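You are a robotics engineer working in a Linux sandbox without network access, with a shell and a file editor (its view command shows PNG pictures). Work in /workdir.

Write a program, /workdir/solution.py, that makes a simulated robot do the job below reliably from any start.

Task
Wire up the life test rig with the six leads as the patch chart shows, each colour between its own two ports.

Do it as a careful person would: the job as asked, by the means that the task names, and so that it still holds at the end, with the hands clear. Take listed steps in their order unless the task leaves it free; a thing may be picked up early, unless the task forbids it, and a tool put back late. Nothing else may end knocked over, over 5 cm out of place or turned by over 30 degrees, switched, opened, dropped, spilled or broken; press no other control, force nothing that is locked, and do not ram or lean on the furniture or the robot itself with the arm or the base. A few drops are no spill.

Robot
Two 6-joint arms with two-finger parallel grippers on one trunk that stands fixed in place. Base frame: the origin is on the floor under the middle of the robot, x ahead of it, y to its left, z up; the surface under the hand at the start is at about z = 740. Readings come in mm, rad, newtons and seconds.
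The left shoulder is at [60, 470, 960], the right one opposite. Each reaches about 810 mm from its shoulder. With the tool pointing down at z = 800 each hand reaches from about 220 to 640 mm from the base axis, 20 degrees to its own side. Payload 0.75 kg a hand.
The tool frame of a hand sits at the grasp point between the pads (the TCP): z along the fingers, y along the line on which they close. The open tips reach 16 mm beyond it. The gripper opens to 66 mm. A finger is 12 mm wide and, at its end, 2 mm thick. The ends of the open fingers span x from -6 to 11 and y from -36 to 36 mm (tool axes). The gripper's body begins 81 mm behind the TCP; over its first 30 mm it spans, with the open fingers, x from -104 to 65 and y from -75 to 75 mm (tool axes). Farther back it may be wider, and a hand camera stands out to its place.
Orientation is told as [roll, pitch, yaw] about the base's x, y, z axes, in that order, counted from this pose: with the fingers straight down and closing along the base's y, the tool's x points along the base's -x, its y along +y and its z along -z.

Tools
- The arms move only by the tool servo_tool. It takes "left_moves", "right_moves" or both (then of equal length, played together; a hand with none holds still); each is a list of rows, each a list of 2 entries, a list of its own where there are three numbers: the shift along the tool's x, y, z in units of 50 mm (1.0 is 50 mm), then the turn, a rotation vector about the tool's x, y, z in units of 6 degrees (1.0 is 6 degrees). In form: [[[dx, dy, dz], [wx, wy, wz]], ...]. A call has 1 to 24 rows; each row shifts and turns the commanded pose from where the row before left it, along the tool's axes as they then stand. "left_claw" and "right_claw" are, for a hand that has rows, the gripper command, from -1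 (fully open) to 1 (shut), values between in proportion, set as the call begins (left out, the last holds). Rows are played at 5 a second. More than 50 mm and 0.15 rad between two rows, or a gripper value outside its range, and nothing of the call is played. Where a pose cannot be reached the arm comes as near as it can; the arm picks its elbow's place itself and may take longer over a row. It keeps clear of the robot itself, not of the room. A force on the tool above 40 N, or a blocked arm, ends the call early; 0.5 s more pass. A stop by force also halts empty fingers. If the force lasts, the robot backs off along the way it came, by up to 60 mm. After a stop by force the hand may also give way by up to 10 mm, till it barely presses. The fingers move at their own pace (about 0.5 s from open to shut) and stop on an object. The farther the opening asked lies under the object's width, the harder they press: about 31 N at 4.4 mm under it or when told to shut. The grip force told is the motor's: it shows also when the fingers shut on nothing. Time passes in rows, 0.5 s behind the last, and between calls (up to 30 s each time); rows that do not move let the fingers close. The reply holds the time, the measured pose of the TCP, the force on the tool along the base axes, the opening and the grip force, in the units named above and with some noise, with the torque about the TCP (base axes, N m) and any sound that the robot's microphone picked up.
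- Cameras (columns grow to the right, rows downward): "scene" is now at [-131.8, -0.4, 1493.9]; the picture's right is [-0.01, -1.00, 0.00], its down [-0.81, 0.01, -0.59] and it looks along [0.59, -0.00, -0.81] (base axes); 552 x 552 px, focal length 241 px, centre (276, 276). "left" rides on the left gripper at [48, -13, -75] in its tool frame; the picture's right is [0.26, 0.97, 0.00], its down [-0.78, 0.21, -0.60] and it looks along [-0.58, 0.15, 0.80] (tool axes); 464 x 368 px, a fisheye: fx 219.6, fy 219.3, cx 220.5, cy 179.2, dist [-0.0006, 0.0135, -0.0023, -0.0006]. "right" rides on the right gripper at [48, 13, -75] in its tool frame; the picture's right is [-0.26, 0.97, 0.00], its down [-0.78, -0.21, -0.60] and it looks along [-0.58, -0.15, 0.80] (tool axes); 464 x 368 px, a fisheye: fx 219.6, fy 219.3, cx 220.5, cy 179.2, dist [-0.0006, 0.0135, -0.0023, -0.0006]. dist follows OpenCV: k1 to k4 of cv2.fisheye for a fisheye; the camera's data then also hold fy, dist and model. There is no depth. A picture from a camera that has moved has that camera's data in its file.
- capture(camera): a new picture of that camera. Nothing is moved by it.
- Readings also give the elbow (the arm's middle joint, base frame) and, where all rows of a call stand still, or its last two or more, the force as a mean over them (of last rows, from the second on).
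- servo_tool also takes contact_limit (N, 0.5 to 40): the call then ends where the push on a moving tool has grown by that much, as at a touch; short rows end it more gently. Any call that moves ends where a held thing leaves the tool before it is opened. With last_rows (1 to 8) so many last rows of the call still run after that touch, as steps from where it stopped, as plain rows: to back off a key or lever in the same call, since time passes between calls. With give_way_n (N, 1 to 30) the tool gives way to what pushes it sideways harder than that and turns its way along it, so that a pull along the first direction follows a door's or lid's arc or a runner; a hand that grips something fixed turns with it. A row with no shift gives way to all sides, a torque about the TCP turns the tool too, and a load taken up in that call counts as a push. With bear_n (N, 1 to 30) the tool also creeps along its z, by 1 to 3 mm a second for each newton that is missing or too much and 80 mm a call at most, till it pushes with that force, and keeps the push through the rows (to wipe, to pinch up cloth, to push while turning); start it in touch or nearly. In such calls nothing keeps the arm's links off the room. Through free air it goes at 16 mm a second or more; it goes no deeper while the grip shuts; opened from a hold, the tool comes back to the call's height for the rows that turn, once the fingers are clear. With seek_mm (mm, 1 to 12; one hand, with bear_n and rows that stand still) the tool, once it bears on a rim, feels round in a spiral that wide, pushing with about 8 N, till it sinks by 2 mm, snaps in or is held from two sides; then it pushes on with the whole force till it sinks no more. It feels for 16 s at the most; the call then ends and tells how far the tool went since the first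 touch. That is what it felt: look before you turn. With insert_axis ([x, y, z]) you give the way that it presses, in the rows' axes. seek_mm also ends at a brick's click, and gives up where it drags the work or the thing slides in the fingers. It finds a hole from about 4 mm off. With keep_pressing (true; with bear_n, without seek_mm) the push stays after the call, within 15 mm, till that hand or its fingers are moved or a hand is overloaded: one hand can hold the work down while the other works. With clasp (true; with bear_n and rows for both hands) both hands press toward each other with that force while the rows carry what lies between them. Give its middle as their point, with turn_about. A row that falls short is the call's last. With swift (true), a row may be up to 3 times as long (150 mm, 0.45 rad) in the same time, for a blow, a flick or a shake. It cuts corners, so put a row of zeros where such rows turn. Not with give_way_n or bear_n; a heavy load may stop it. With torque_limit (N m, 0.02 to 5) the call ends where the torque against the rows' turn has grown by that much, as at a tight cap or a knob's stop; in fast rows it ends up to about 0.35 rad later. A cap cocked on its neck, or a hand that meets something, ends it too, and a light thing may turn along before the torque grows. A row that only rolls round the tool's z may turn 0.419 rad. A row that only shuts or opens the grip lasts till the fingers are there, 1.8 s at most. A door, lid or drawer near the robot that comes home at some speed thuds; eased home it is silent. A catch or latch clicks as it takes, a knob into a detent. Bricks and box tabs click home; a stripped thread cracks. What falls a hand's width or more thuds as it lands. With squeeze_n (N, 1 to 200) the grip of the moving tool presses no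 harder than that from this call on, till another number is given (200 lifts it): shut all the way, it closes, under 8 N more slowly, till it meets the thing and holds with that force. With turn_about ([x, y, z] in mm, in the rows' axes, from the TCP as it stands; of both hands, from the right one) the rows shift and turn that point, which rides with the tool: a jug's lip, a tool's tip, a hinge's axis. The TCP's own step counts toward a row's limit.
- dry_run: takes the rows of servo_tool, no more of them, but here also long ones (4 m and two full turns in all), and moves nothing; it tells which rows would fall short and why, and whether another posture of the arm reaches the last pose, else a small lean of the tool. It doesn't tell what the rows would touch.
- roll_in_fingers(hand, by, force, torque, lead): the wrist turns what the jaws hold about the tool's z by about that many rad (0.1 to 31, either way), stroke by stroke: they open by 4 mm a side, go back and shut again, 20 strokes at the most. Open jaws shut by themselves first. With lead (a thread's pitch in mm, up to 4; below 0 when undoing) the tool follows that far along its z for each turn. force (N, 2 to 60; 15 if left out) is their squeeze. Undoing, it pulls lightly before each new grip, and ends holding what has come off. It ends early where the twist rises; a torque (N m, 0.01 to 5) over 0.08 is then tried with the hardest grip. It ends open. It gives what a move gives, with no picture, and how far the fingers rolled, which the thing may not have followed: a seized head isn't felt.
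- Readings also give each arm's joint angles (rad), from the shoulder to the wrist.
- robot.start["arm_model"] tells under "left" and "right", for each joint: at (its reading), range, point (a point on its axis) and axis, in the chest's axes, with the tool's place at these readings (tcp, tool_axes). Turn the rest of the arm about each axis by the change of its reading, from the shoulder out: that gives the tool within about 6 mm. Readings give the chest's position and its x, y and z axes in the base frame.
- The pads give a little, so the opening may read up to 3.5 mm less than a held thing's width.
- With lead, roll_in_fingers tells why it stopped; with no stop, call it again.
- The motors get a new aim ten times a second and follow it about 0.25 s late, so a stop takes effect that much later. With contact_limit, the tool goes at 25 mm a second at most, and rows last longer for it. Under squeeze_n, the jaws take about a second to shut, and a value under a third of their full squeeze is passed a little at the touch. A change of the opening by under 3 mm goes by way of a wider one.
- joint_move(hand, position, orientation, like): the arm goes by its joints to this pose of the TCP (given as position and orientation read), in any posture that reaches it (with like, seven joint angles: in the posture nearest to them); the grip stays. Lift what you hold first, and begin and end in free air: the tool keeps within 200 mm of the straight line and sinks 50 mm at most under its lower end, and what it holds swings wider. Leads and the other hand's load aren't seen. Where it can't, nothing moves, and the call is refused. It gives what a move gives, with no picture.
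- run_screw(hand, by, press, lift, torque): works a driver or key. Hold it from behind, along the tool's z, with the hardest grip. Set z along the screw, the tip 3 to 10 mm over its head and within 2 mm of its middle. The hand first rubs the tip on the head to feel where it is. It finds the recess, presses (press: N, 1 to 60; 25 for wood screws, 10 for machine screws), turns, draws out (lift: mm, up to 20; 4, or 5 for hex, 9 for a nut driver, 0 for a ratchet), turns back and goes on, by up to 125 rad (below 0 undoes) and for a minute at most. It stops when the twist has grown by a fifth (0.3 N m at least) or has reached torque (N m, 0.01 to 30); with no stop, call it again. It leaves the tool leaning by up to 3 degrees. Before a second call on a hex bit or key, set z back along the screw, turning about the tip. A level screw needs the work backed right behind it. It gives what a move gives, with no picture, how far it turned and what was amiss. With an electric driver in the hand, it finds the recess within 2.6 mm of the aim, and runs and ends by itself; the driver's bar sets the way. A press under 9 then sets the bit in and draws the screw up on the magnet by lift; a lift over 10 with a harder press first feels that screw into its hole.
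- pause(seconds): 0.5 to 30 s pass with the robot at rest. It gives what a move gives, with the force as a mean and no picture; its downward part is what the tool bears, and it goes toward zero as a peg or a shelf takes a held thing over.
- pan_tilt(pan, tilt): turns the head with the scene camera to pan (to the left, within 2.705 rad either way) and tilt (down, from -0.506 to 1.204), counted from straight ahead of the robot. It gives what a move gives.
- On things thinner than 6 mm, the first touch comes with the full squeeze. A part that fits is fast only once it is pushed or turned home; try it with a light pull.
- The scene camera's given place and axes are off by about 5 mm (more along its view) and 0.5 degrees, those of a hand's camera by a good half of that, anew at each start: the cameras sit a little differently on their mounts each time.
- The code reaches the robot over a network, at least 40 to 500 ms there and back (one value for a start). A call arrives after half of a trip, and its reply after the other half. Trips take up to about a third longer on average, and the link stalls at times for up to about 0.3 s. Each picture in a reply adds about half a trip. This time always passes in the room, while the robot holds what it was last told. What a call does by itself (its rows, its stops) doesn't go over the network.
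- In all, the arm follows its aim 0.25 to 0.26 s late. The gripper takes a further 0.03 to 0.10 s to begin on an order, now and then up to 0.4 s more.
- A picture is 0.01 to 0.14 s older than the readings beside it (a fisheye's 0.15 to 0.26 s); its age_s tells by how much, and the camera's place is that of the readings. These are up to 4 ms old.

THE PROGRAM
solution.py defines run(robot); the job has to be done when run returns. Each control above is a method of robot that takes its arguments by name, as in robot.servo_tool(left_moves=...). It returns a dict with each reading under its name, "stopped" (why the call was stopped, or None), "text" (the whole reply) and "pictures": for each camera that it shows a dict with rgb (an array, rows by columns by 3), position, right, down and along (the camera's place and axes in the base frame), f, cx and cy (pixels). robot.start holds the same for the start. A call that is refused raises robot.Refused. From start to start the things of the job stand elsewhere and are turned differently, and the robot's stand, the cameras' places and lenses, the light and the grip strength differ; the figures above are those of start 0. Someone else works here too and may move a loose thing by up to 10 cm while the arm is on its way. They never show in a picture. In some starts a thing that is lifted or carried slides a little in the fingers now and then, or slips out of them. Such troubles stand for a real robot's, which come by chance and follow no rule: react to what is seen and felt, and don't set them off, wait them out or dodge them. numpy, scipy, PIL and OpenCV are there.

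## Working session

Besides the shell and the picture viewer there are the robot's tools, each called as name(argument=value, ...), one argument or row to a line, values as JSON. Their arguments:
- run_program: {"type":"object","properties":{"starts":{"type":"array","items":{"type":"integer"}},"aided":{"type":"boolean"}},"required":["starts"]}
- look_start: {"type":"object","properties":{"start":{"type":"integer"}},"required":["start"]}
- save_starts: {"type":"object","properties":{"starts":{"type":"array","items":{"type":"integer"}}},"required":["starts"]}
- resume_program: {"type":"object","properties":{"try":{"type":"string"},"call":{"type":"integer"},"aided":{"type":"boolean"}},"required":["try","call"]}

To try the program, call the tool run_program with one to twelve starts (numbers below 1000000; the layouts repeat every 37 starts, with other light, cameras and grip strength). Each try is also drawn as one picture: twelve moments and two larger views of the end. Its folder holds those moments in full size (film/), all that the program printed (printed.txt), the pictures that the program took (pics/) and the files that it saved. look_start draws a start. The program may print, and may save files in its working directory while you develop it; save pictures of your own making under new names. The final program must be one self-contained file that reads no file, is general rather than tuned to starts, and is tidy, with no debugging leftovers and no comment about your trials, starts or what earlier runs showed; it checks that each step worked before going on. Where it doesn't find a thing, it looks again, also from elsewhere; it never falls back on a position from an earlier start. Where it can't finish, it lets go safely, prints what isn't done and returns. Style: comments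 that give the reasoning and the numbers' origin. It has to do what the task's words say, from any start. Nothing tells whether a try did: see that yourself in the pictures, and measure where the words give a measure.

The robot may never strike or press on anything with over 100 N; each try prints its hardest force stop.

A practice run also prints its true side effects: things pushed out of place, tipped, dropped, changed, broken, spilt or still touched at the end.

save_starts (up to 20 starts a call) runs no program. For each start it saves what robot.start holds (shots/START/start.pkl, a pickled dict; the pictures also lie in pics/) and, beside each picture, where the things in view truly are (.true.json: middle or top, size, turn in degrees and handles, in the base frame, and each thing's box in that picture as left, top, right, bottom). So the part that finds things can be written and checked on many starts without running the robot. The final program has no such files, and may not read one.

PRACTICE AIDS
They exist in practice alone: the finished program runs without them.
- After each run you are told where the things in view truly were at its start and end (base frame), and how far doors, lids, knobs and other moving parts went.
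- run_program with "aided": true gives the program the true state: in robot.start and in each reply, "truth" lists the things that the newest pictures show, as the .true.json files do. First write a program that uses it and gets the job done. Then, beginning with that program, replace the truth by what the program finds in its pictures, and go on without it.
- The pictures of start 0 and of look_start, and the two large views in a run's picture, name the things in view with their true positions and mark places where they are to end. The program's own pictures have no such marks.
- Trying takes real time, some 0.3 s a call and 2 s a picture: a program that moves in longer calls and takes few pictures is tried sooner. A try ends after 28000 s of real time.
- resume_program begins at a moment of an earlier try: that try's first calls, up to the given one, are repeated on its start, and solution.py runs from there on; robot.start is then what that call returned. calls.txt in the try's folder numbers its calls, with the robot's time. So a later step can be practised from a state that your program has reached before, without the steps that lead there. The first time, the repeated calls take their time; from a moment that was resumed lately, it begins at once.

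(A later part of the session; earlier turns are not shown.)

```bash
cd /workdir && cat src/k_job.py
```

```text
# ---------------------------------------------------------------------------
# The job. A lead is lifted whole by one plug, so that it comes free of the
# others, and let down where its second plug will be easy to take. Its rear
# port is served first and each box by the arm on its side: then no hand has to
# reach under or over a cable that is already in.
# ---------------------------------------------------------------------------
CABLE = 400.0
LEAD_LENGTH = 480.0  # from the middle of one plug to the tip of the other
STRAIGHT = 150.0  # so much cable is laid straight behind a plug, which it would turn otherwise
TETHER = 270.0  # how far from a seated plug its twin is carried or laid, so that the cable stays slack
WIDTH = 490.0  # so far to either side of the rig's middle the leads lie; other people's things lie beyond
# Heights of a shaking hand, row by row: down, a rest, and up as fast as swift rows go (150 mm each).
JERK = (40, -80, -190, -300, -300, -300, -160, -20, 120, 170)
TILTS = np.radians([10, -10, 25, -25, 37, -37])  # for grasps that only carry a plug


class Job:
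    def __init__(self, cell):
        self.cell, self.bench, self.arms = cell, cell.bench, cell.arms
        self.ground = None  # the bench as the head camera last saw it
        self.shunned = []  # places at which a plug could not be taken, each with the grasp that failed
        self.tried = []  # places at which the present lead has been laid
        self.ends = []  # where the ends of the present lead came to lie when it was last laid out
        self.vain = []  # places at which a hand has looked and found nothing
        self.middle = np.mean([box.pose[1] for box in self.bench.boxes])

    def sockets(self, colour, filled):
        return [s for s in self.bench.sockets if s.colour == colour and s.filled == filled]

    def room(self, places):
        return np.min([box.distance(places) for box in self.bench.boxes], axis=0)

    def shunning(self, places, more=()):
        return sum(norm(places - place, axis=-1) < 25 for place in [*(place for place, _ in self.shunned), *more])

    def failures(self, plug, grasp):
        return sum(norm(place - plug.place) < 25 and failed.way == grasp.way for place, failed in self.shunned)

    def whole(self, view):
        """All of the bench that the arms reach, in a picture of the head camera."""
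        return Ground(view, (450, 30), (260, 600), self.bench.solids)

    def floor(self):
        """A grid of the places on the bench where leads may be put."""
        near, far = self.cell.front + 40, self.bench.chart[0] - 40
        return level_grid(((near + far) / 2, self.middle), ((far - near) / 2, WIDTH - 70), TABLE + THICK / 2, 20.0)

    def on_floor(self, values, places):
        """Values given on that grid, at any places; beyond it they rise by 10 for each mm."""
        cells = (self.floor()[0, 0, :2] - places[..., :2]) / 20
        within = np.clip(cells, 0, np.subtract(values.shape, 1))
        return ndimage.map_coordinates(values, np.moveaxis(within, -1, 0), order=1) + 200 * norm(cells - within, axis=-1)

    # ---- which port, by which arm ----

    def course(self, colour):
        """The lead's empty sockets in the order in which they are served, each with its arm: the one on
        the side of the lead's rear box (of the narrower, if it has two), wherever that reaches."""
        front, *rear = sorted(self.bench.boxes, key=lambda box: box.pose[0])
        home = min((s.box for s in self.bench.sockets if s.colour == colour), key=lambda box: (box is front, box.size[1]))
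        arms = self.arms if home.pose[1] == max(box.pose[1] for box in rear) else self.arms[::-1]
        course = []
        for socket in sorted(self.sockets(colour, False), key=lambda s: (s.box is front, norm(s.place - arms[0].shoulder))):
            able = [arm for arm in arms if upright_posture(self.bench, arm, socket) is not None]
            if not able:
                raise Trouble("no arm reaches the port")
            course.append((socket, able[0]))
        return course

    def order(self):
        """The leads from the middle of the rear row outward, so that each hand works away from its finished cables."""
        rear = sorted(self.bench.boxes, key=lambda box: box.pose[0])[1:]
        middle = np.mean([box.pose[1] for box in rear])
        ends = {}
        for socket in self.bench.sockets:
            ends.setdefault(socket.colour, []).extend([socket.place[1] - middle] * (socket.box in rear))
        return sorted(ends, key=lambda colour: (len(ends[colour]) < 2, sum(ends[colour]) > 0, abs(sum(ends[colour]))))

    # ---- finding a plug ----

    def credit(self, plug):
        """How surely a match is a plug. A lone plug scores over 0.8 from close by and one in a heap over 0.6,
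        but other people's parts score up to 0.7."""
        return plug.score - 0.2 * (abs(plug.place[1] - self.middle) > WIDTH) - (self.room(plug.place) < 0 or plug.place[0] < self.cell.front - 5)

    def inspect(self, colour, place, arms):
        """The plugs of a colour round a place, as a hand sees them from close by, and that ground.
        After a look in vain the next is from another side, since glare or a cable may have hidden the plug."""
        count = sum(norm(place - other) < 40 for other in self.vain)
        for pitch, arm in itertools.product((*np.roll((10, -5, -20), count // 2), -35), arms):
            q = self.cell.vantage(arm, place, 215, (pitch,), np.roll((0, 40, -40), count))
            if q is not None:
                self.cell.travel(arm, q, opening=66)
                tag("inspect")
                ground = Ground(arm.look(), place, (85, 85), self.bench.solids + [Fingers(arm)])
                plugs = ground.plugs(colour)
                note("inspect", arm.side, place, [(p.place[:2], p.angle, p.score) for p in plugs])
                plugs = [plug for plug in plugs if self.credit(plug) > 0.6]
                self.vain += [place] * (not plugs)
                return plugs, ground
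        return [], None

    def search(self, colour, hint):
        """Give the plugs of a colour, one close look after another."""
        if hint and not self.cell.jolted:
            yield self.inspect(colour, *hint)
        self.ground = self.whole(self.cell.overview())
        candidates, tried = [plug for plug in self.ground.plugs(colour) if self.credit(plug) > 0], []
        note("scene", colour, [(p.place[:2], p.angle, p.score) for p in candidates[:5]])
        for candidate in sorted(candidates, key=lambda plug: 0.05 * self.shunning(plug.place) - self.credit(plug)):
            near = all(norm(candidate.place - s.place) < CABLE for s in self.sockets(colour, True))
            if near and len(tried) < 4 and all(norm(candidate.place - place) > 50 for place in tried):
                tried.append(candidate.place)
                yield self.inspect(colour, candidate.place, sorted(self.arms, key=lambda arm: norm(arm.shoulder - candidate.place)))

    # ---- planning ----

    def givers(self, plug):
        """The grasps in which a plug can be lifted at all, with a cost for leaning and for having little to spare."""
        pose = [plug.place], [plug.angle]
        for skews in ((0,), (0.35, -0.35), (0.7, -0.7)):
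            grasps = [Grasp(*way) for way in itertools.product(self.arms, (0, np.pi), TILTS, skews)]
            grasps = [grasp for grasp in grasps if grasp.possible(self.bench, *pose, SPARE / 3, 0)[0]]
            if grasps:
                break
        return {grasp: 40 * abs(grasp.tilt) + 250 * (not grasp.possible(self.bench, *pose)[0]) + 400 * self.failures(plug, grasp)
                for grasp in grasps}

    def poses(self):
        """All ways for a plug to lie on the bench: a grid of places and angles."""
        grid, angles = self.floor(), np.arange(-np.pi, np.pi, np.pi / 12)
        return np.repeat(grid[:, :, None], len(angles), 2), np.broadcast_to(angles, (*grid.shape[:2], len(angles)))

    def chances(self, grasps, places, turns, wanted, caution=1.5):
        """How likely one of these grasps will take a plug that is meant to lie so, for the `wanted` ones. When
        a plug is let go, the cable shifts it by some 6 mm and turns it by a third of a radian."""
        fits, wanted = np.zeros(turns.shape, bool), ndimage.maximum_filter(wanted, (3, 3, 7), mode=("nearest", "nearest", "wrap"))
        for grasp in grasps:
            untried = wanted & ~fits
            fits[untried] = grasp.possible(self.bench, places[untried], turns[untried], SPARE / 2, 4)
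        return ndimage.gaussian_filter(fits * 1.0, np.multiply((0.45, 0.45, 1.2), caution), mode=("nearest", "nearest", "wrap"))

    def staging(self, plug, givers, taker):
        """Where to lay a plug so that the taker can bring it to a port, or at least can lift it if it could not
        so far. Gives the cost, the grasp for carrying it there and the plug as it is to lie (infinite, None, None if there is no way)."""
        best = np.inf, None, None
        if not givers:
            return best
        places, turns = self.poses()
        tips = places + (BODY / 2 + PIN) * heading(turns)
        room = np.minimum(self.room(places), self.room(tips))
        free = (room > 18) & (tips[..., 0] > self.cell.front + 25)
        free &= np.any([norm(places - arm.shoulder, axis=-1) < 750 for arm in {grasp.arm for grasp in givers}], axis=0)
        cost = (2 * np.maximum(55 - room, 0) + 0.1 * norm(places - plug.place, axis=-1)
                + 900 * self.ground.clutter(places, 20, plug.colour) + 300 * self.shunning(places, self.tried))
        # A cable that is plugged in turns its other plug about half way back to pointing away from the port.
        anchors, aims = self.sockets(plug.colour, True), turns
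        for anchor in anchors:
            apart, astray = norm(places - anchor.place, axis=-1), wrap(turns - bearing(places - anchor.place))
            free &= apart < CABLE - 60
            cost += 400 * astray ** 2 + 4 * np.maximum(apart - TETHER - 20, 0)
            aims = turns + np.clip(astray, -0.6, 0.6)
        chances = self.chances([Grasp(taker)], places, turns, free)
        if all(grasp.arm is not taker for grasp in givers):
            lifts = [Grasp(taker, turn, tilt) for tilt in TILTS for turn in (0, np.pi)]
            chances = np.maximum(chances, 0.65 * self.chances(lifts, places, turns, free, 1))
        free &= chances > 0.05
        places, turns, cost = places[free], aims[free], (cost + 700 * (1 - chances))[free]
        trails = {arm: self.trails(plug.colour, arm, plug.place, places, turns)[0] for arm in {grasp.arm for grasp in givers} if not anchors}
        for grasp, awkward in givers.items():
            q, reached = grasp.arm.joints_for(*grasp.closed().pose(places, turns))
            if anchors:
                # Spinning the wrist twists the cable.
                total = cost + 6 * (q[:, 5] - (grasp.arm.q if self.cell.held else grasp.joints(plug, 0))[5]) ** 2
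            else:
                total = cost + trails[grasp.arm]
            total = np.where(reached, total + awkward, np.inf)
            worth = np.argsort(total)[:min(600, np.sum(total < best[0]))]
            fits = worth[grasp.closed().possible(self.bench, places[worth], turns[worth], room=8)]
            if len(fits):
                best = total[fits[0]], grasp, Plug(plug.colour, places[fits[0]], turns[fits[0]], 1.0)
        note("staging", best[0])
        return best

    def landing_costs(self, colour, arm, start):
        """For each place of the floor, how bad it is for letting down the second plug of a lead that hangs over `start`."""
        places = self.floor()
        reach = norm((places - arm.shoulder)[..., :2], axis=-1)
        # It swings and lands up to 4 cm off, and on its way it must not catch on a box.
        passing = np.min([self.room(start + (places - start) * t) for t in np.linspace(0.2, 1, 9)], axis=0)
        return (0.15 * np.maximum(75 - self.room(places), 0) ** 2 + 4 * np.maximum(self.cell.front + 75 - places[..., 0], 0)
                + 900 * self.ground.clutter(places, 25, colour) + 2 * np.maximum(-passing, 0) + 5 * np.maximum(reach - 610, 0))

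    def landing_for_port(self, colour, arm, start, socket, taker):
        """Where the second plug is best left while the first goes into a socket, for the taker to fetch it."""
        places, turns = self.poses()
        out = (places[:, :, 0] - socket.place) * [1, 1, 0]
        outward = np.abs(wrap(turns - bearing(out)[..., None])) <= np.pi / 24
        cost = 700 * (1 - (self.chances([Grasp(taker)], places, turns, outward) * outward).max(-1))
        # From the hand over the port, the cable reaches 280 mm along the bench.
        cost += 9 * np.maximum(norm(out, axis=-1) - 280, 0) + 1.5 * np.maximum(250 - norm(out, axis=-1), 0)
        # The cable is to run neither under the hand nor over another box.
        back = bearing(-arm.pose(upright_posture(self.bench, arm, socket))[1][:, 2])
        cost += 200 * np.maximum(0.9 - np.abs(wrap(bearing(out) - back)), 0)
        for t in (0.4, 0.6, 0.8):
            cost += 25 * sum(box.distance(socket.place + t * out) < 0 for box in self.bench.boxes if box is not socket.box)
        # It touches down a little farther out, and is drawn straight from there.
        costs, touches = self.landing_costs(colour, arm, start), places[:, :, 0] + 45 * unit(out)
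        best = np.unravel_index((cost + (costs + self.on_floor(costs, touches)) / 2).argmin(), cost.shape)
        return places[best][0], touches[best]

    def trails(self, colour, arm, start, places, turns):
        """For plugs that are to lie so, the cost of the best way to lay out the cable, and where the second plug
        then lands. All of the cable is laid out, since slack curls into loops; it may bend once."""
        bends, short = np.array(list(itertools.product(np.arange(-1.6, 1.61, 0.2), (0, 40, 80)))).T
        bend = (places - STRAIGHT * heading(turns))[:, None]
        ends = bend - (LEAD_LENGTH + 10 - STRAIGHT - short)[:, None] * heading(turns[:, None] + bends)
        cost = self.on_floor(self.landing_costs(colour, arm, start), ends) + 50 * bends ** 2 + 0.03 * short ** 2
        floor = self.floor()
        under = 50 * np.clip(1 - self.room(floor) / 15, 0, 4) + 150 * self.ground.clutter(floor, 12, colour)
        for points in [bend + t * (places[:, None] - bend) for t in (0.3, 0.6)] + [bend + t * (ends - bend) for t in np.arange(0, 1, 0.2)]:
            # A cable may lie nearer to the bench's edge than a plug.
            cost += self.on_floor(under, points + np.clip(floor[-1, 0, 0] - points[..., :1], 0, 25) * [1, 0, 0])
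        return cost.min(1), ends[np.arange(len(ends)), cost.argmin(1)]

    def plan(self, plugs, ground, taker):
        """Choose a plug and a grasp. Gives them with the plug as it is to be laid first, or with None to go straight on."""
        options = []
        for plug in plugs:
            beside = plug.place + corners((-12, -4, 4), (-13, -9, 0, 9, 13), (0,)) @ rot_z(plug.angle).T
< truncated lines 231-278 >
... grasp.arm, self.shunning(plug.place) > 1
        # The fingers come down to about 1.7 mm sideways, and a narrow gap may take several tries.
        dithers = [0, 1.5, -1.5, 0.5]
        for _ in range(6):
            # The camera looks along one finger, which hides a side of the plug unless the jaws open wider.
            roomy = self.bench.clearance(arm, *grasp.pose(plug.place, plug.angle, HOVER - 15), grasp.jaws + 16) > 5
            self.cell.travel(arm, grasp.joints(plug, HOVER), opening=grasp.jaws + 16 * int(roomy))
            tag("hover")
            ground = Ground(arm.look(), plug.place, (22, 22), self.bench.solids + [Fingers(arm)])
            seen = [match for match in ground.plugs(plug.colour, plug) if match.score > 0.52]
            note("hover", [(((p.place - plug.place) @ rot_z(plug.angle))[:2], wrap(p.angle - plug.angle), p.score) for p in seen])
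            # Glare can hide a plug from so close; if it was found here twice, the fingers will tell.
            if not seen and not doubted:
                raise Trouble("the plug is gone")
            before, plug = plug, min(seen or [plug], key=lambda other: norm(other.place - plug.place))
            if not grasp.possible(self.bench, [plug.place], [plug.angle], 0, -3)[0]:
                raise Trouble("the plug lies otherwise than it seemed")
            if norm(plug.place - before.place) > 12 or abs(wrap(plug.angle - before.angle)) > 0.25:
                earlier = np.inf
                continue
            gaps, crowded = self.neighbours(ground, plug)
            left, right = np.clip(np.where(np.isinf(gaps), earlier, gaps) / 2 - 0.7, 0.3, (JAWS - THICK) / 2)
            note("gaps", gaps, earlier, crowded)
            aim = plug.shifted(0, (left - right) / 2 + dithers.pop(0))
            height = self.touch_down(grasp, aim, grasp.jaws if grasp.skew else THICK + left + right)
            # The bench's height is known to 3 mm; a cable is 4 mm thick, and another plug 13.
            if height < 8.5:
                return plug, height, crowded
            arm.move(grasp.joints(aim, HOVER), step=15)
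            if not dithers:
                break
        raise Trouble("the fingers do not get down beside the plug")

    def pick(self, grasp, plug, ground):
        """Take a plug that was seen on this ground. Gives the grip, or None if it will do for carrying only."""
        arm = grasp.arm
        self.shunned.append((plug.place, grasp))
        plug, height, crowded = self.reach_down(grasp, plug, self.neighbours(ground, plug)[0])
        arm.play([arm.aim], opening=0)
        # The pads give by 1 mm on a plug. On its edge it is 4 mm wider, and so it is with a cable beside
        # it; that is left lying if the fingers close higher up.
        wide = arm.reading("opening") >= 14
        if wide and crowded:
            arm.play([arm.aim], opening=grasp.jaws)
            arm.move(grasp.joints(plug, 14), step=15)
            arm.move(grasp.joints(plug, height + 5), step=5)
            arm.play([arm.aim], opening=0)
        width, grip = arm.reading("opening"), grasp.grip(plug, *arm.pose(), wide)
        if not 10 < width < 18.5:
            arm.play([arm.aim], opening=grasp.jaws)
            arm.move(grasp.joints(plug, HOVER), step=15)
            raise Trouble(f"the fingers closed to {width} mm, not on a plug")
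        self.shunned.pop()
        self.cell.held = grasp.closed()
        self.cell.travel(arm, grasp.joints(plug, HOVER))
        if not grasp.for_plugging or height > 5 or wide and crowded:
            return None
        tag("grip", grip)
        first = grip.tip.copy()  # DEV
        grip.take(arm.look(), *arm.pose())
        grip.on_edge = arm.reading("opening") >= 14
        contrast = grip.measure((5, 3.5), 0.45, 14)
        note("grip", first, grip.tip, grip.lean - LEAN, contrast, width)
        return grip

    def hang(self, place, goal):
        """Hold the lead up so that its second plug hangs 6 cm over a place. The cable keeps some of every bend
        and twist, so the tail points down as far as it can without a turn on the way to the joint angles `goal`.
        Gives the bench as the head camera then sees it."""
        grasp = self.cell.held
        arm, out = grasp.arm, unit((place - grasp.arm.shoulder) * [1, 1, 0])
        *angles, astray = np.array(list(itertools.product(bearing(out) + np.arange(-1.5, 1.6, 0.3), np.pi - np.arange(0.5, 1.6, 0.2),
                                                          np.arange(-3, 3.1, 0.25), (-120, -80, -40, 0, 40, 80)))).T
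        axes = Rotation.from_euler("ZYZ", np.transpose(angles)).as_matrix()
        tail = -axes @ grasp.axes[0]
        level, rise = tail * [1, 1, 0], 1 + tail[:, 2:]
        # The stiff cable bows out from the tail, the wider and the longer the more that points up.
        tcp = place * [1, 1, 0] + astray[:, None] * out - 35 * rise * unit(level) - 15 * level + (TABLE + LEAD_LENGTH + 55 - 45 * rise) * UP
        q, reached = arm.joints_for(tcp, axes, SPARE / 2)
        reached &= (norm((tcp - HAND * axes[..., 2] - arm.shoulder)[:, :2], axis=1) > 130) & (q[:, 4] > 0.5)
        twist = np.arccos(np.clip(axes[..., 1] @ arm.pose(goal)[1][:, 1], -1, 1))
        cost = np.arccos(np.clip(-tail[:, 2], -1, 1)) ** 2 + 3 * twist ** 2 + 0.15 * np.sum((q - goal) ** 2, 1) + (astray / 25) ** 2
        if not reached.any():
            raise Trouble("the lead cannot be lifted here")
        best = np.where(reached, cost, np.inf).argmin()
        note("hang", q[best], "tail", tail[best], "twist", twist[best], astray[best])
        self.cell.travel(arm, q[best])
        tag("hang")
        return self.whole(self.cell.head_picture())

    def burdened(self, colour, before, after):
        """Whether another lead has come along with the hanging one, from one picture to the next."""
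        below = np.linspace(TABLE * UP, (TABLE + 250) * UP, 8) + self.cell.held.arm.pose()[0] * [1, 1, 0]
        near = norm(after.grid[:, :, None] - after.view.on_level(after.view.pixels(below), TABLE), axis=-1).min(-1) < 130
        # The hand itself is black.
        others = {s.colour for s in self.bench.sockets if not s.filled} - {colour, "black"}
        new = [after.evidence[other] - 1.5 * cv2.dilate(before.evidence[other], np.ones((7, 7))) for other in others]
        area = max([np.sum(near & (image > 0.3)) for image in new], default=0) * after.step ** 2
        note("RIDER" if area > 400 else "rider", area)
        # A lead covers 2500 mm^2 or more of the picture; moving shadows and glints make up to 250.
        return area > 400

    def shake(self, goal):
        """Leads that lay woven wind round each other when one is lifted. Over an open place, let them sink on
        to the bench and jerk the held one up: each jerk strips the other some way down. Gives the last picture."""
        arm, floor = self.cell.held.arm, self.floor()
        room = np.min([self.room(floor), floor[..., 0] - self.cell.front, WIDTH + 50 - np.abs(floor[..., 1] - self.middle)], axis=0)
        cost = 0.3 * np.abs(norm((floor - arm.shoulder)[..., :2], axis=-1) - 380) - np.minimum(room, 170)
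        self.hang(floor.reshape(-1, 3)[cost.argmin()], goal)
        tcp = arm.pose()[0]
        way = [arm.passing(arm.q, tcp + height * UP) for height in JERK]
        way = [arm.aim + q - arm.q for q in way if q is not None]
        if way and self.cell.room(arm, way, 16) > 20:
            arm.play(way * 6 + way[-1:] * 3, swift=True)
        tag("shaken")
        return self.whole(self.cell.head_picture())

    def lifting_place(self, start):
        """Over which place to lift a lead that is held at `start`. Its second plug is dragged there and could
        hook on a box, so a lead that was laid out past one is lifted from beyond it, as far as the arm reaches."""
        trail = np.linspace(max(self.ends + [start], key=lambda end: norm(end - start)), start, 20)
        blocked, near = self.room(trail) < 25, norm((trail - self.cell.held.arm.shoulder)[:, :2], axis=1) < 580
        return trail[max(blocked.argmax() - 1, near.argmax())] if blocked.any() and near.any() else start

    def paying_out(self, colour, start, landing, end, goal):
        """Lift the whole lead where it lies and carry it over a landing place. Gives the way on to above
        `end`, along which the second plug touches down and the cable is laid out."""
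        way, last = unit((end - landing) * [1, 1, 0]), norm((end - landing)[:2])
        start, self.ends = self.lifting_place(start), []
        before = self.hang(start, goal)
        for left in reversed(range(6)):
            after = self.hang(landing - 25 * way, goal)
            if not left or not self.burdened(colour, before, after):
                break
            before = self.shake(goal)
        tcp, self.ends = self.cell.held.arm.pose()[0], [landing, end]
        bow, taut = (tcp - landing + 25 * way) * [1, 1, 0], tcp[2] - TABLE - 70
        lengths = np.linspace(25, last, 4)[:, None]
        heights = np.minimum(np.sqrt(np.maximum(taut ** 2 - lengths ** 2, 0)) - 25, LEAD_LENGTH + 80 - lengths)
        return list(landing + lengths * way + bow * (1 - lengths / last) + UP * np.maximum(heights, CRUISE - TABLE))

    @staticmethod
    def arch(anchor, places):
        """These places, raised on to an arch over the lead's seated plug. Carried along it, the
        cable is lifted clear and cannot catch on the boxes or the other plugs."""
        heights = np.sqrt(np.maximum(TETHER ** 2 - norm((places - anchor.place)[:, :2], axis=1) ** 2, 0))
        return list(places * [1, 1, 0] + UP * np.maximum(anchor.place[2] + BODY + heights, CRUISE)[:, None])

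    def overhead(self, anchor, end, beyond=0.0):
        """The way along that arch, if a box lies between. By going `beyond` the end, the slack falls away from the arm."""
        arm = self.cell.held.arm
        aside = np.cross(UP, unit((end - anchor.place) * [1, 1, 0]))
        places = np.linspace(arm.pose()[0], end + beyond * aside * np.sign(aside @ (end - arm.shoulder)), 6)[1:]
        return self.arch(anchor, places) if self.room(places).min() < 20 else []

    def lay(self, laid):
        grasp = self.cell.held
        arm, anchors, start = grasp.arm, self.sockets(laid.colour, True), grasp.arm.pose()[0]
        again = any(norm((place - start)[:2]) < 100 for place in self.tried)
        self.tried.append(laid.place)
        if anchors and again:
            # The plug has not stayed as it was laid; its cable may have caught round a corner.
            ends = np.array([start, laid.place, laid.place]) - anchors[0].place
            via = self.arch(anchors[0], anchors[0].place + ends * [[0.7], [0.3], [0.7]])
        elif anchors:
            via = self.overhead(anchors[0], laid.place)[:-1]
        else:
            landing = self.trails(laid.colour, arm, start, laid.place[None], np.array([laid.angle]))[1][0]
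            note("land at", landing)
            via = self.paying_out(laid.colour, start, landing, laid.shifted(-STRAIGHT, 0).place, grasp.joints(laid, HOVER))
        # Coming in along the pin draws the cable straight, so that it does not turn the plug afterwards.
        behind = laid.shifted(-45, 0)
        first = behind if grasp.possible(self.bench, [behind.place], [behind.angle], room=12)[0] else laid
        self.cell.travel(arm, grasp.joints(first, HOVER), via=via)
        self.touch_down(grasp, laid)
        arm.play([arm.aim], opening=JAWS)
        self.cell.held = None
        arm.move(grasp.joints(laid, HOVER), step=15)
        tag("laid")  # DEV
        self.cell.link.capture("scene")  # DEV

    def lay_ready(self, colour, taker):
        """Lay the held plug where the taker can grip it afresh. Gives where to look for it."""
        grasp = self.cell.held
        laid = self.staging(Plug(colour, grasp.arm.pose()[0], 0.0, 1.0), {grasp: 0}, taker)[2]
        if not laid:
            raise Trouble("no room to lay the plug")
        note("lay", laid.place[:2], laid.angle)
        self.lay(laid)
        return laid.place, [taker, grasp.arm]

    def let_go(self, colour):
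        """Free the hand after trouble. Gives where to look for the plug, if it was laid down in good order."""
        for _ in range(2):
            if self.cell.held and self.cell.held.arm.reading("opening") > 8:
                try:
                    return self.lay_ready(colour, self.cell.held.arm)
                except Trouble as trouble:
                    note("TROUBLE laying", trouble)
        if self.cell.held:
            arm, self.cell.held = self.cell.held.arm, None
            arm.play([arm.rest()], opening=JAWS)
        return None

    # ---- the whole ----

    def advance(self, colour, hint):
        """Plug in one plug of a lead, or lay it ready. Gives where to look next, if that is known."""
        for plugs, ground in self.search(colour, hint):
            (socket, taker), *later = self.course(colour)
            plan = self.plan(plugs, ground, taker)
            if plan:
                break
        else:
            raise Trouble("no plug to be had")
        plug, grasp, laid = plan
        note("plan", str(socket), grasp.arm.side, plug.place[:2], plug.angle, grasp.tilt, grasp.skew, laid and (laid.place[:2], laid.angle, taker.side))
        grip = self.pick(grasp, plug, ground)
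        if laid:
            self.lay(laid)
            return laid.place, [taker, grasp.arm]
        if not grip:
            return self.lay_ready(colour, taker)
        insertion = Insertion(self.cell, taker, socket, grip)
        note("insert", insertion.posture)
        if later:
            place, landing = self.landing_for_port(colour, taker, plug.place, socket, later[0][1])
            note("land at", landing, place)
            via, hint = self.paying_out(colour, plug.place, landing, socket.place, insertion.posture), (place, [later[0][1], taker])
        else:
            via, hint = self.overhead(self.sockets(colour, True)[0], socket.place, 55), None
        insertion.approach(via)
        insertion.run()
        return hint

    def wire(self, colour):
        hint, troubles = None, 0
        self.shunned, self.tried, self.ends = [], [], []
        for _ in range(12):
            if not self.sockets(colour, False) or troubles > 4:
                return
            note("==", colour)
            try:
                hint = self.advance(colour, hint)
            except Trouble as trouble:
                note("TROUBLE", trouble)
                troubles += 1
                hint = self.let_go(colour)

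    def work(self):
        """Wire all leads. One that gives trouble waits till the others are out of its way."""
        for _ in range(3):
            for colour in self.order():
                self.wire(colour)
            with contextlib.suppress(Trouble):
                self.cell.overview()
                if all(socket.filled for socket in self.bench.sockets):
                    return
```

```bash
cd /workdir && sed -n 226,282p src/k_job.py
```

```text
    def plan(self, plugs, ground, taker):
        """Choose a plug and a grasp. Gives them with the plug as it is to be laid first, or with None to go straight on."""
        options = []
        for plug in plugs:
            beside = plug.place + corners((-12, -4, 4), (-13, -9, 0, 9, 13), (0,)) @ rot_z(plug.angle).T
            cost = 3 * (1 - self.credit(plug)) + 5 * ground.clutter(beside, 2, plug.colour).mean() + 0.8 * self.shunning(plug.place)
            if Grasp(taker).possible(self.bench, [plug.place], [plug.angle], SPARE / 2, 4)[0]:
                options.append((cost + self.failures(plug, Grasp(taker)), plug, None))
            # If it cannot be laid for the taker, the other arm may lay it better for itself first.
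            options += [(cost + (1.5 if arm is taker else 6), plug, arm) for arm in self.arms]
        least, best = np.inf, None
        for _, plug, arm in sorted(options, key=lambda option: option[0]):
            # Beyond a cost of 1000 the cable would not come to lie on free ground.
            if least < 1000 or best and self.tried and arm not in (None, taker):
                break
            cost, grasp, laid = self.staging(plug, self.givers(plug), arm) if arm else (0, Grasp(taker), None)
            if cost < least:
                least, best = cost, (plug, grasp, laid)
        return best

    # ---- taking, carrying and laying ----

    def touch_down(self, grasp, plug, opening=None):
        """Lower the fingertips on to the bench, so that their height is certain, and stop pressing.
        Gives how far above the bench they stand."""
        arm = grasp.arm
        stopped = arm.move(grasp.joints(plug, 20), step=15, opening=opening) or arm.move(grasp.joints(plug, 6), step=9)
        if not stopped and (arm.pose()[0] - grasp.pose(plug.place, plug.angle)[0])[2] < 10.5:
            # The farther the arm reaches, the softer it is and the deeper it has to aim.
            arm.move(grasp.joints(plug, -2 - norm((plug.place - arm.shoulder)[:2]) / 120), step=5)
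        arm.play([arm.rest()])
        miss = arm.pose()[0] - grasp.pose(plug.place, plug.angle)[0]
        note("touch", miss @ rot_z(plug.angle))
        return miss[2]

    @staticmethod
    def neighbours(ground, plug):
        """How far from a plug's left and right side the next plug begins, and whether anything at all lies within the jaws."""
        across, gaps, crowded = np.arange(8, 28.0), [], False
        for side in (1, -1):
            beside = plug.place + corners((-14, -8, -2, 4), side * across, (0,)) @ rot_z(plug.angle).T
            taken = ground.clutter(beside, 0.8).reshape(4, -1)
            # What is 7 mm wide is no cable.
            wide = np.lib.stride_tricks.sliding_window_view(np.sort(taken, axis=0)[-2] > 0.5, 7).all(1)
            gaps.append(across[wide.argmax()] - THICK / 2 if wide.any() else np.inf)
            crowded |= taken[:, 2:7].max() > 0.5
        return np.array(gaps), crowded

    def reach_down(self, grasp, plug, earlier):
        """Set the fingertips down on either side of a plug, each in the middle of the room that it has there;
        where a finger hides that room, the gaps seen `earlier` count. Gives the plug as last seen, the
        fingertips' height, and whether something else lies between them."""
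        arm, doubted = grasp.arm, self.shunning(plug.place) > 1
        # The fingers come down to about 1.7 mm sideways, and a narrow gap may take several tries.
        dithers = [0, 1.5, -1.5, 0.5]
        for _ in range(6):
            # The camera looks along one finger, which hides a side of the plug unless the jaws open wider.
```

```bash
cd /workdir && cat src/i_cell.py src/d_survey.py
```

```text
# ---------------------------------------------------------------------------
# Moving about, and getting to know the bench.
# ---------------------------------------------------------------------------
CRUISE = TABLE + 195  # the fingers pass over the arches of the leads that are in
HEAD_POSES = [(0.0, 0.94), (0.1, 1.04), (-0.1, 0.84), (-0.2, 1.0), (0.2, 0.88)]  # pan and tilt; the first shows the whole bench


class Cell:
    """The robot at its bench. One arm works at a time while the other is parked."""

    def __init__(self, link, boxes):
        self.link, self.bench = link, Bench(boxes)
        self.arms = [Arm(link, "left"), Arm(link, "right")]
        self.parked = set()
        self.head_shift = np.zeros(6)  # what the head camera's given pose is off by
        self.front = None  # x of the bench's front edge
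        self.held = None  # the grasp in which a plug is held
        self.jolted = False  # whether something has happened that may have shifted a box

    def park_pose(self, arm):
        # Above and beside the leads: out of the other arm's way and out of the head camera's view.
        return arm.joints_for(np.array([290.0, -500.0 * arm.sign, 1020.0]), tool_axes(0))[0]

    def park(self, arm):
        if arm not in self.parked:
            self.travel(arm, self.park_pose(arm))
            self.parked.add(arm)

    def raised(self, arm, q):
        tcp, axes = arm.pose(q)
        if tcp[2] > CRUISE - 10:
            return q
        above = np.r_[tcp[:2], CRUISE]
        straight, reached = arm.joints_for(above, axes, spare=0)
        return straight if reached and norm(straight - q) < 0.9 else arm.bring(q, np.zeros(3), above)

    def routes(self, arm, goal, via):
        """Ways to a goal, the best first: straight if it is near, else up, across and down; by nearer
        and higher places if the chart or the stand is in the way."""
        (a, a_axes), (b, b_axes) = arm.pose(), arm.pose(goal)
        up, down = self.raised(arm, arm.q), self.raised(arm, goal)
        detours = [[np.r_[min(a[0], b[0]) - back, (a[1] + b[1]) / 2, max(CRUISE + 30, (a[2] + b[2]) / 2)]] for back in (0, 90)]
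        if not via and norm((a - b)[:2]) < 90 and norm(goal - arm.q) < 1.2 and min(a[2], b[2]) < TABLE + 80:
            yield [goal]
        for places in [via] * bool(via) + [[]] + detours:
            between = [arm.passing(q, place) for q, place in zip(np.linspace(up, down, len(places) + 2)[1:], places)]
            route = [arm.q, up, *[q for q in between if q is not None], down, goal]
            yield [q for before, q in zip(route, route[1:]) if q is not before] or [goal]

    def room(self, arm, route, opening):
        """The least clearance of the hand on a route from where it stands."""
        way = [arm.q] + [q for a, b in zip([arm.q, *route], route) for q in arm.way(a, b, 45)]
        return self.bench.clearance(arm, *map(np.array, zip(*map(arm.pose, way))), opening).min()

    def travel(self, arm, goal, opening=None, via=()):
        for other in self.arms:
            if other is not arm:
                self.park(other)
        self.parked.discard(arm)
        width = int(max(arm.reading("opening"), opening or 0) / 4 + 1) * 4
        for dodge in ([-70, 0, 5], [-30, -70 * arm.sign, 5], [-30, 70 * arm.sign, 5], None):
            if arm.adrift:
                note("adrift")
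                arm.move(self.raised(arm, arm.q))
                arm.jump(arm.q)
            start, best = arm.q, (-np.inf, None)
            enough = min(25, *[self.bench.clearance(arm, *arm.pose(q), width) - 3 for q in (start, goal)])
            for route in self.routes(arm, goal, list(via)):
                best = max(best, (self.room(arm, route, width), route), key=lambda option: option[0])
                if best[0] >= enough:
                    break
            if best[0] < min(enough, 0):
                raise Trouble("no free way for the hand")
            stopped = arm.move(*best[1], step=32 if self.held else 44, opening=opening)
            if self.held and arm.reading("opening") < 8:
                raise Trouble("the plug slipped out of the fingers")
            if not stopped:
                # Friction and sag keep a joint within 0.05 rad of its aim.
                arm.adrift |= np.abs(arm.aim - arm.q - LEAD.mean(0)).max() > 0.06
                return
            note("travel stopped", stopped)
            # Most likely a cable has caught. Pulling on would drag a box, so go back, and slip out on the level.
            self.jolted = True
            passed = np.argmin([norm(arm.pose(q)[0] - arm.pose()[0]) for q in best[1]])
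            arm.move(*best[1][:passed][::-1], start)
            if self.held or dodge is None:
                break
            tcp, axes = arm.pose()
            aside = arm.passing(arm.q, tcp + rot_z(bearing(tcp - arm.shoulder)) @ dodge)
            if aside is not None and self.room(arm, [aside], width) > min(enough, 2):
                arm.move(aside, step=15)
        raise Trouble(stopped)

    def vantage(self, arm, target, distance, pitches, turns):
        """Joint angles from which the hand camera sees a place past its own fingers; None if there are none."""
        camera, sight = np.array([48, 13 * arm.sign, -75]), unit(np.array([-0.2, 0, 1]))
        for pitch, turn in itertools.product(pitches, turns):
            axes = tool_axes(bearing(target - arm.shoulder) - arm.sign * rad(turn), rad(pitch))
            tcp = target - axes @ (camera + distance * sight)
            q, reached = arm.joints_for(tcp, axes)
            if reached and self.bench.clearance(arm, tcp, axes, 68) > 25:
                return q
        return None

    def head_picture(self):
        return View(self.link.capture("scene")).moved(self.head_shift)

    def head_view(self):
        for arm in self.arms:
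            self.park(arm)
        return self.head_picture()

    def overview(self):
        """A picture of the bench by the head camera. The boxes are measured anew if one has moved."""
        view = self.head_view()
        for box in self.bench.boxes:
            score, pose = spot_box(view, box, box.pose, (25, 25, 0.09))
            # A panel under its leads correlates by 0.4 to 0.6, and another box's panel nearly as well.
            if score < 0.5:
                better, place = spot_box(view, box, box.pose, (150, 150, 0.51))
                note("wide", box.name, score, better, place - box.pose)
                if better > max(score + 0.1, 0.45) and all(other.distance(place) > 30 for other in self.bench.boxes if other is not box):
                    score, pose = better, place
            # From here it is placed to 3 mm and 0.04 rad.
            if score > 0.4 and (norm(pose[:2] - box.pose[:2]) > 7 or abs(pose[2] - box.pose[2]) > 0.07):
                note("MOVED", box.name, score, pose - box.pose)
                box.pose, self.jolted = pose, True
        if self.jolted or self.link.seated < sum(socket.filled for socket in self.bench.sockets):
            self.bench.rebuild()
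            self.survey()
            view = self.head_view()
        return view

    def survey(self):
        """Place the boxes and both arms to a millimetre, from eight close looks."""
        bench, self.jolted = self.bench, False
        survey, (front, *rear) = Survey(bench.boxes, self.arms), sorted(bench.boxes, key=lambda box: box.pose[0])
        # The hand keeps above the arches of the leads.
        distance = 240 if any(socket.filled for socket in bench.sockets) else 200
        for arm in self.arms:
            near, far = sorted(rear, key=lambda box: arm.sign * box.pose[1])
            middles = [box.to_base(np.zeros(3)) for box in (front, near, far)]
            for target, pitches, turns in ((middles[0], (10, 0, -10, -20, -30), (45, 30)), (middles[1], (-10, -20, -30), (-10, 0)),
                                           ((middles[1] + middles[2]) / 2, (-45, -55), (25, 35, 15)), (middles[0], (-45, -55), (-25, -35, 0, 25))):
                q = self.vantage(arm, target, distance, pitches, turns)
                if q is not None:
                    self.travel(arm, q, opening=66)
                    tag("survey")
                    located = locate(arm.look(), bench.boxes, 8, 0.08)
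                    note("survey", located and len(located[1]))
                    if located:
                        survey.add(arm, *located)
                        survey.fit(5)
                        bench.audit(located[1])
        if len({sight[0] for sight in survey.sights}) < len(self.arms):
            raise Trouble("the hands do not see the boxes")
        survey.fit()
        shift = np.mean([box.pose for box in bench.boxes] - survey.first, axis=0)[:2]
        self.head_shift[:2] += shift
        bench.chart[:2] += shift
        bench.rebuild()
        note("boxes", [box.pose for box in bench.boxes], "shift", self.head_shift[:2], [arm.error for arm in self.arms])

    def turn_head(self, pan, tilt):
        self.link.call("pan_tilt", pan=pan, tilt=tilt)
        self.link.call("pause", seconds=0.5)
        return self.head_view()

    def prepare(self):
        """Find the boxes and read the chart. Its letters are 4 pixels high, so the evidence of several
        poses of the head is added up till the reading is clear."""
        bench, missing, evidence = self.bench, list(self.bench.boxes), (0, 0)
        for arm in self.arms:
            arm.jump(self.park_pose(arm))
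            self.parked.add(arm)
        for pose in HEAD_POSES:
            view = self.turn_head(*pose)
            # A bare panel correlates by 0.75 or more, the chart by 0.45.
            for box in list(missing):
                score, box.pose = spot_box(view, box)
                note(box.name, score, box.pose)
                if score > 0.6:
                    missing.remove(box)
            front, *rear = sorted(bench.boxes, key=lambda box: box.pose[0])
            score, chart = spot_chart(view, np.mean([box.pose for box in rear], axis=0))
            if score > 0.35 and not missing:
                bench.chart = chart if bench.chart is None else bench.chart
                evidence = [a + b for a, b in zip(evidence, chart_evidence(view, chart, bench.boxes))]
                (bar_rows, bar_lead), (port_rows, port_lead) = map(best_match, evidence)
                note("chart", score, chart, bar_lead, port_lead, port_rows)
                if min(bar_lead, port_lead) > 0.25:
                    break
        if bench.chart is None:
            raise Trouble("the boxes and the chart are not to be seen")
        colours = dict(zip(bar_rows, BARS))
        for socket, row in zip(bench.sockets, port_rows):
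            socket.colour = colours[row]
        self.front = front_edge(self.turn_head(*HEAD_POSES[0]), front.pose[0] - 75)
        note("front", self.front)
        bench.rebuild()
        self.survey()
class Survey:
    """The boxes' poses and both arms' errors, fitted together to the print seen by the hands."""

    def __init__(self, boxes, arms):
        self.boxes, self.arms, self.sights = boxes, arms, []
        self.first = np.array([b.pose for b in boxes])
        self.estimate = np.zeros(3 * len(boxes) + len(arms) * len(ARM_SPREAD))

    def add(self, arm, view, found):
        owners = np.array([self.boxes.index(f[0]) for f in found])
        own, pixels = np.array([f[1] for f in found]), np.array([f[2] for f in found])
        points = np.array([b.to_base(c) for b, c, _, _ in found])
        # Beyond the fitted errors a camera's pose scatters by about 1 mm and 0.3 degrees, which
        # moves all marks of one picture together.
        scatter = np.stack([(view.moved(d).pixels(points) - view.pixels(points)).ravel()
                            for d in np.diag([1.0] * 3 + [0.005] * 3)], -1)
        cov = np.diag(np.repeat(pixel_error([f[3] for f in found]), 2) ** 2) + scatter @ scatter.T
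        self.sights.append((arm, arm.q.copy(), view.picture, owners, own, pixels, np.linalg.inv(np.linalg.cholesky(cov))))

    def split(self, x):
        return self.first + x[:self.first.size].reshape(-1, 3), x[self.first.size:].reshape(len(self.arms), -1)

    def misses(self, x):
        poses, errors = self.split(x)
        rows = []
        for arm, q, picture, owners, own, pixels, whiten in self.sights:
            points = np.stack([b.to_base(own, p) for b, p in zip(self.boxes, poses)])[owners, np.arange(len(own))]
            seen = arm.view(picture, q, errors[self.arms.index(arm)]).pixels(points)
            rows.append((whiten @ (seen - pixels).ravel()).reshape(-1, 2))
        return np.concatenate(rows)

    def fit(self, rounds=8):
        # The head camera placed the boxes to about 10 mm and 3 degrees.
        spread = np.r_[np.tile([10, 10, 0.05], len(self.boxes)), np.tile(ARM_SPREAD, len(self.arms))]
        self.estimate = solve(self.misses, spread, self.estimate, rounds)
        poses, errors = self.split(self.estimate)
        for box, pose in zip(self.boxes, poses):
            box.pose = pose
        for arm, error in zip(self.arms, errors):
            arm.error = error
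```

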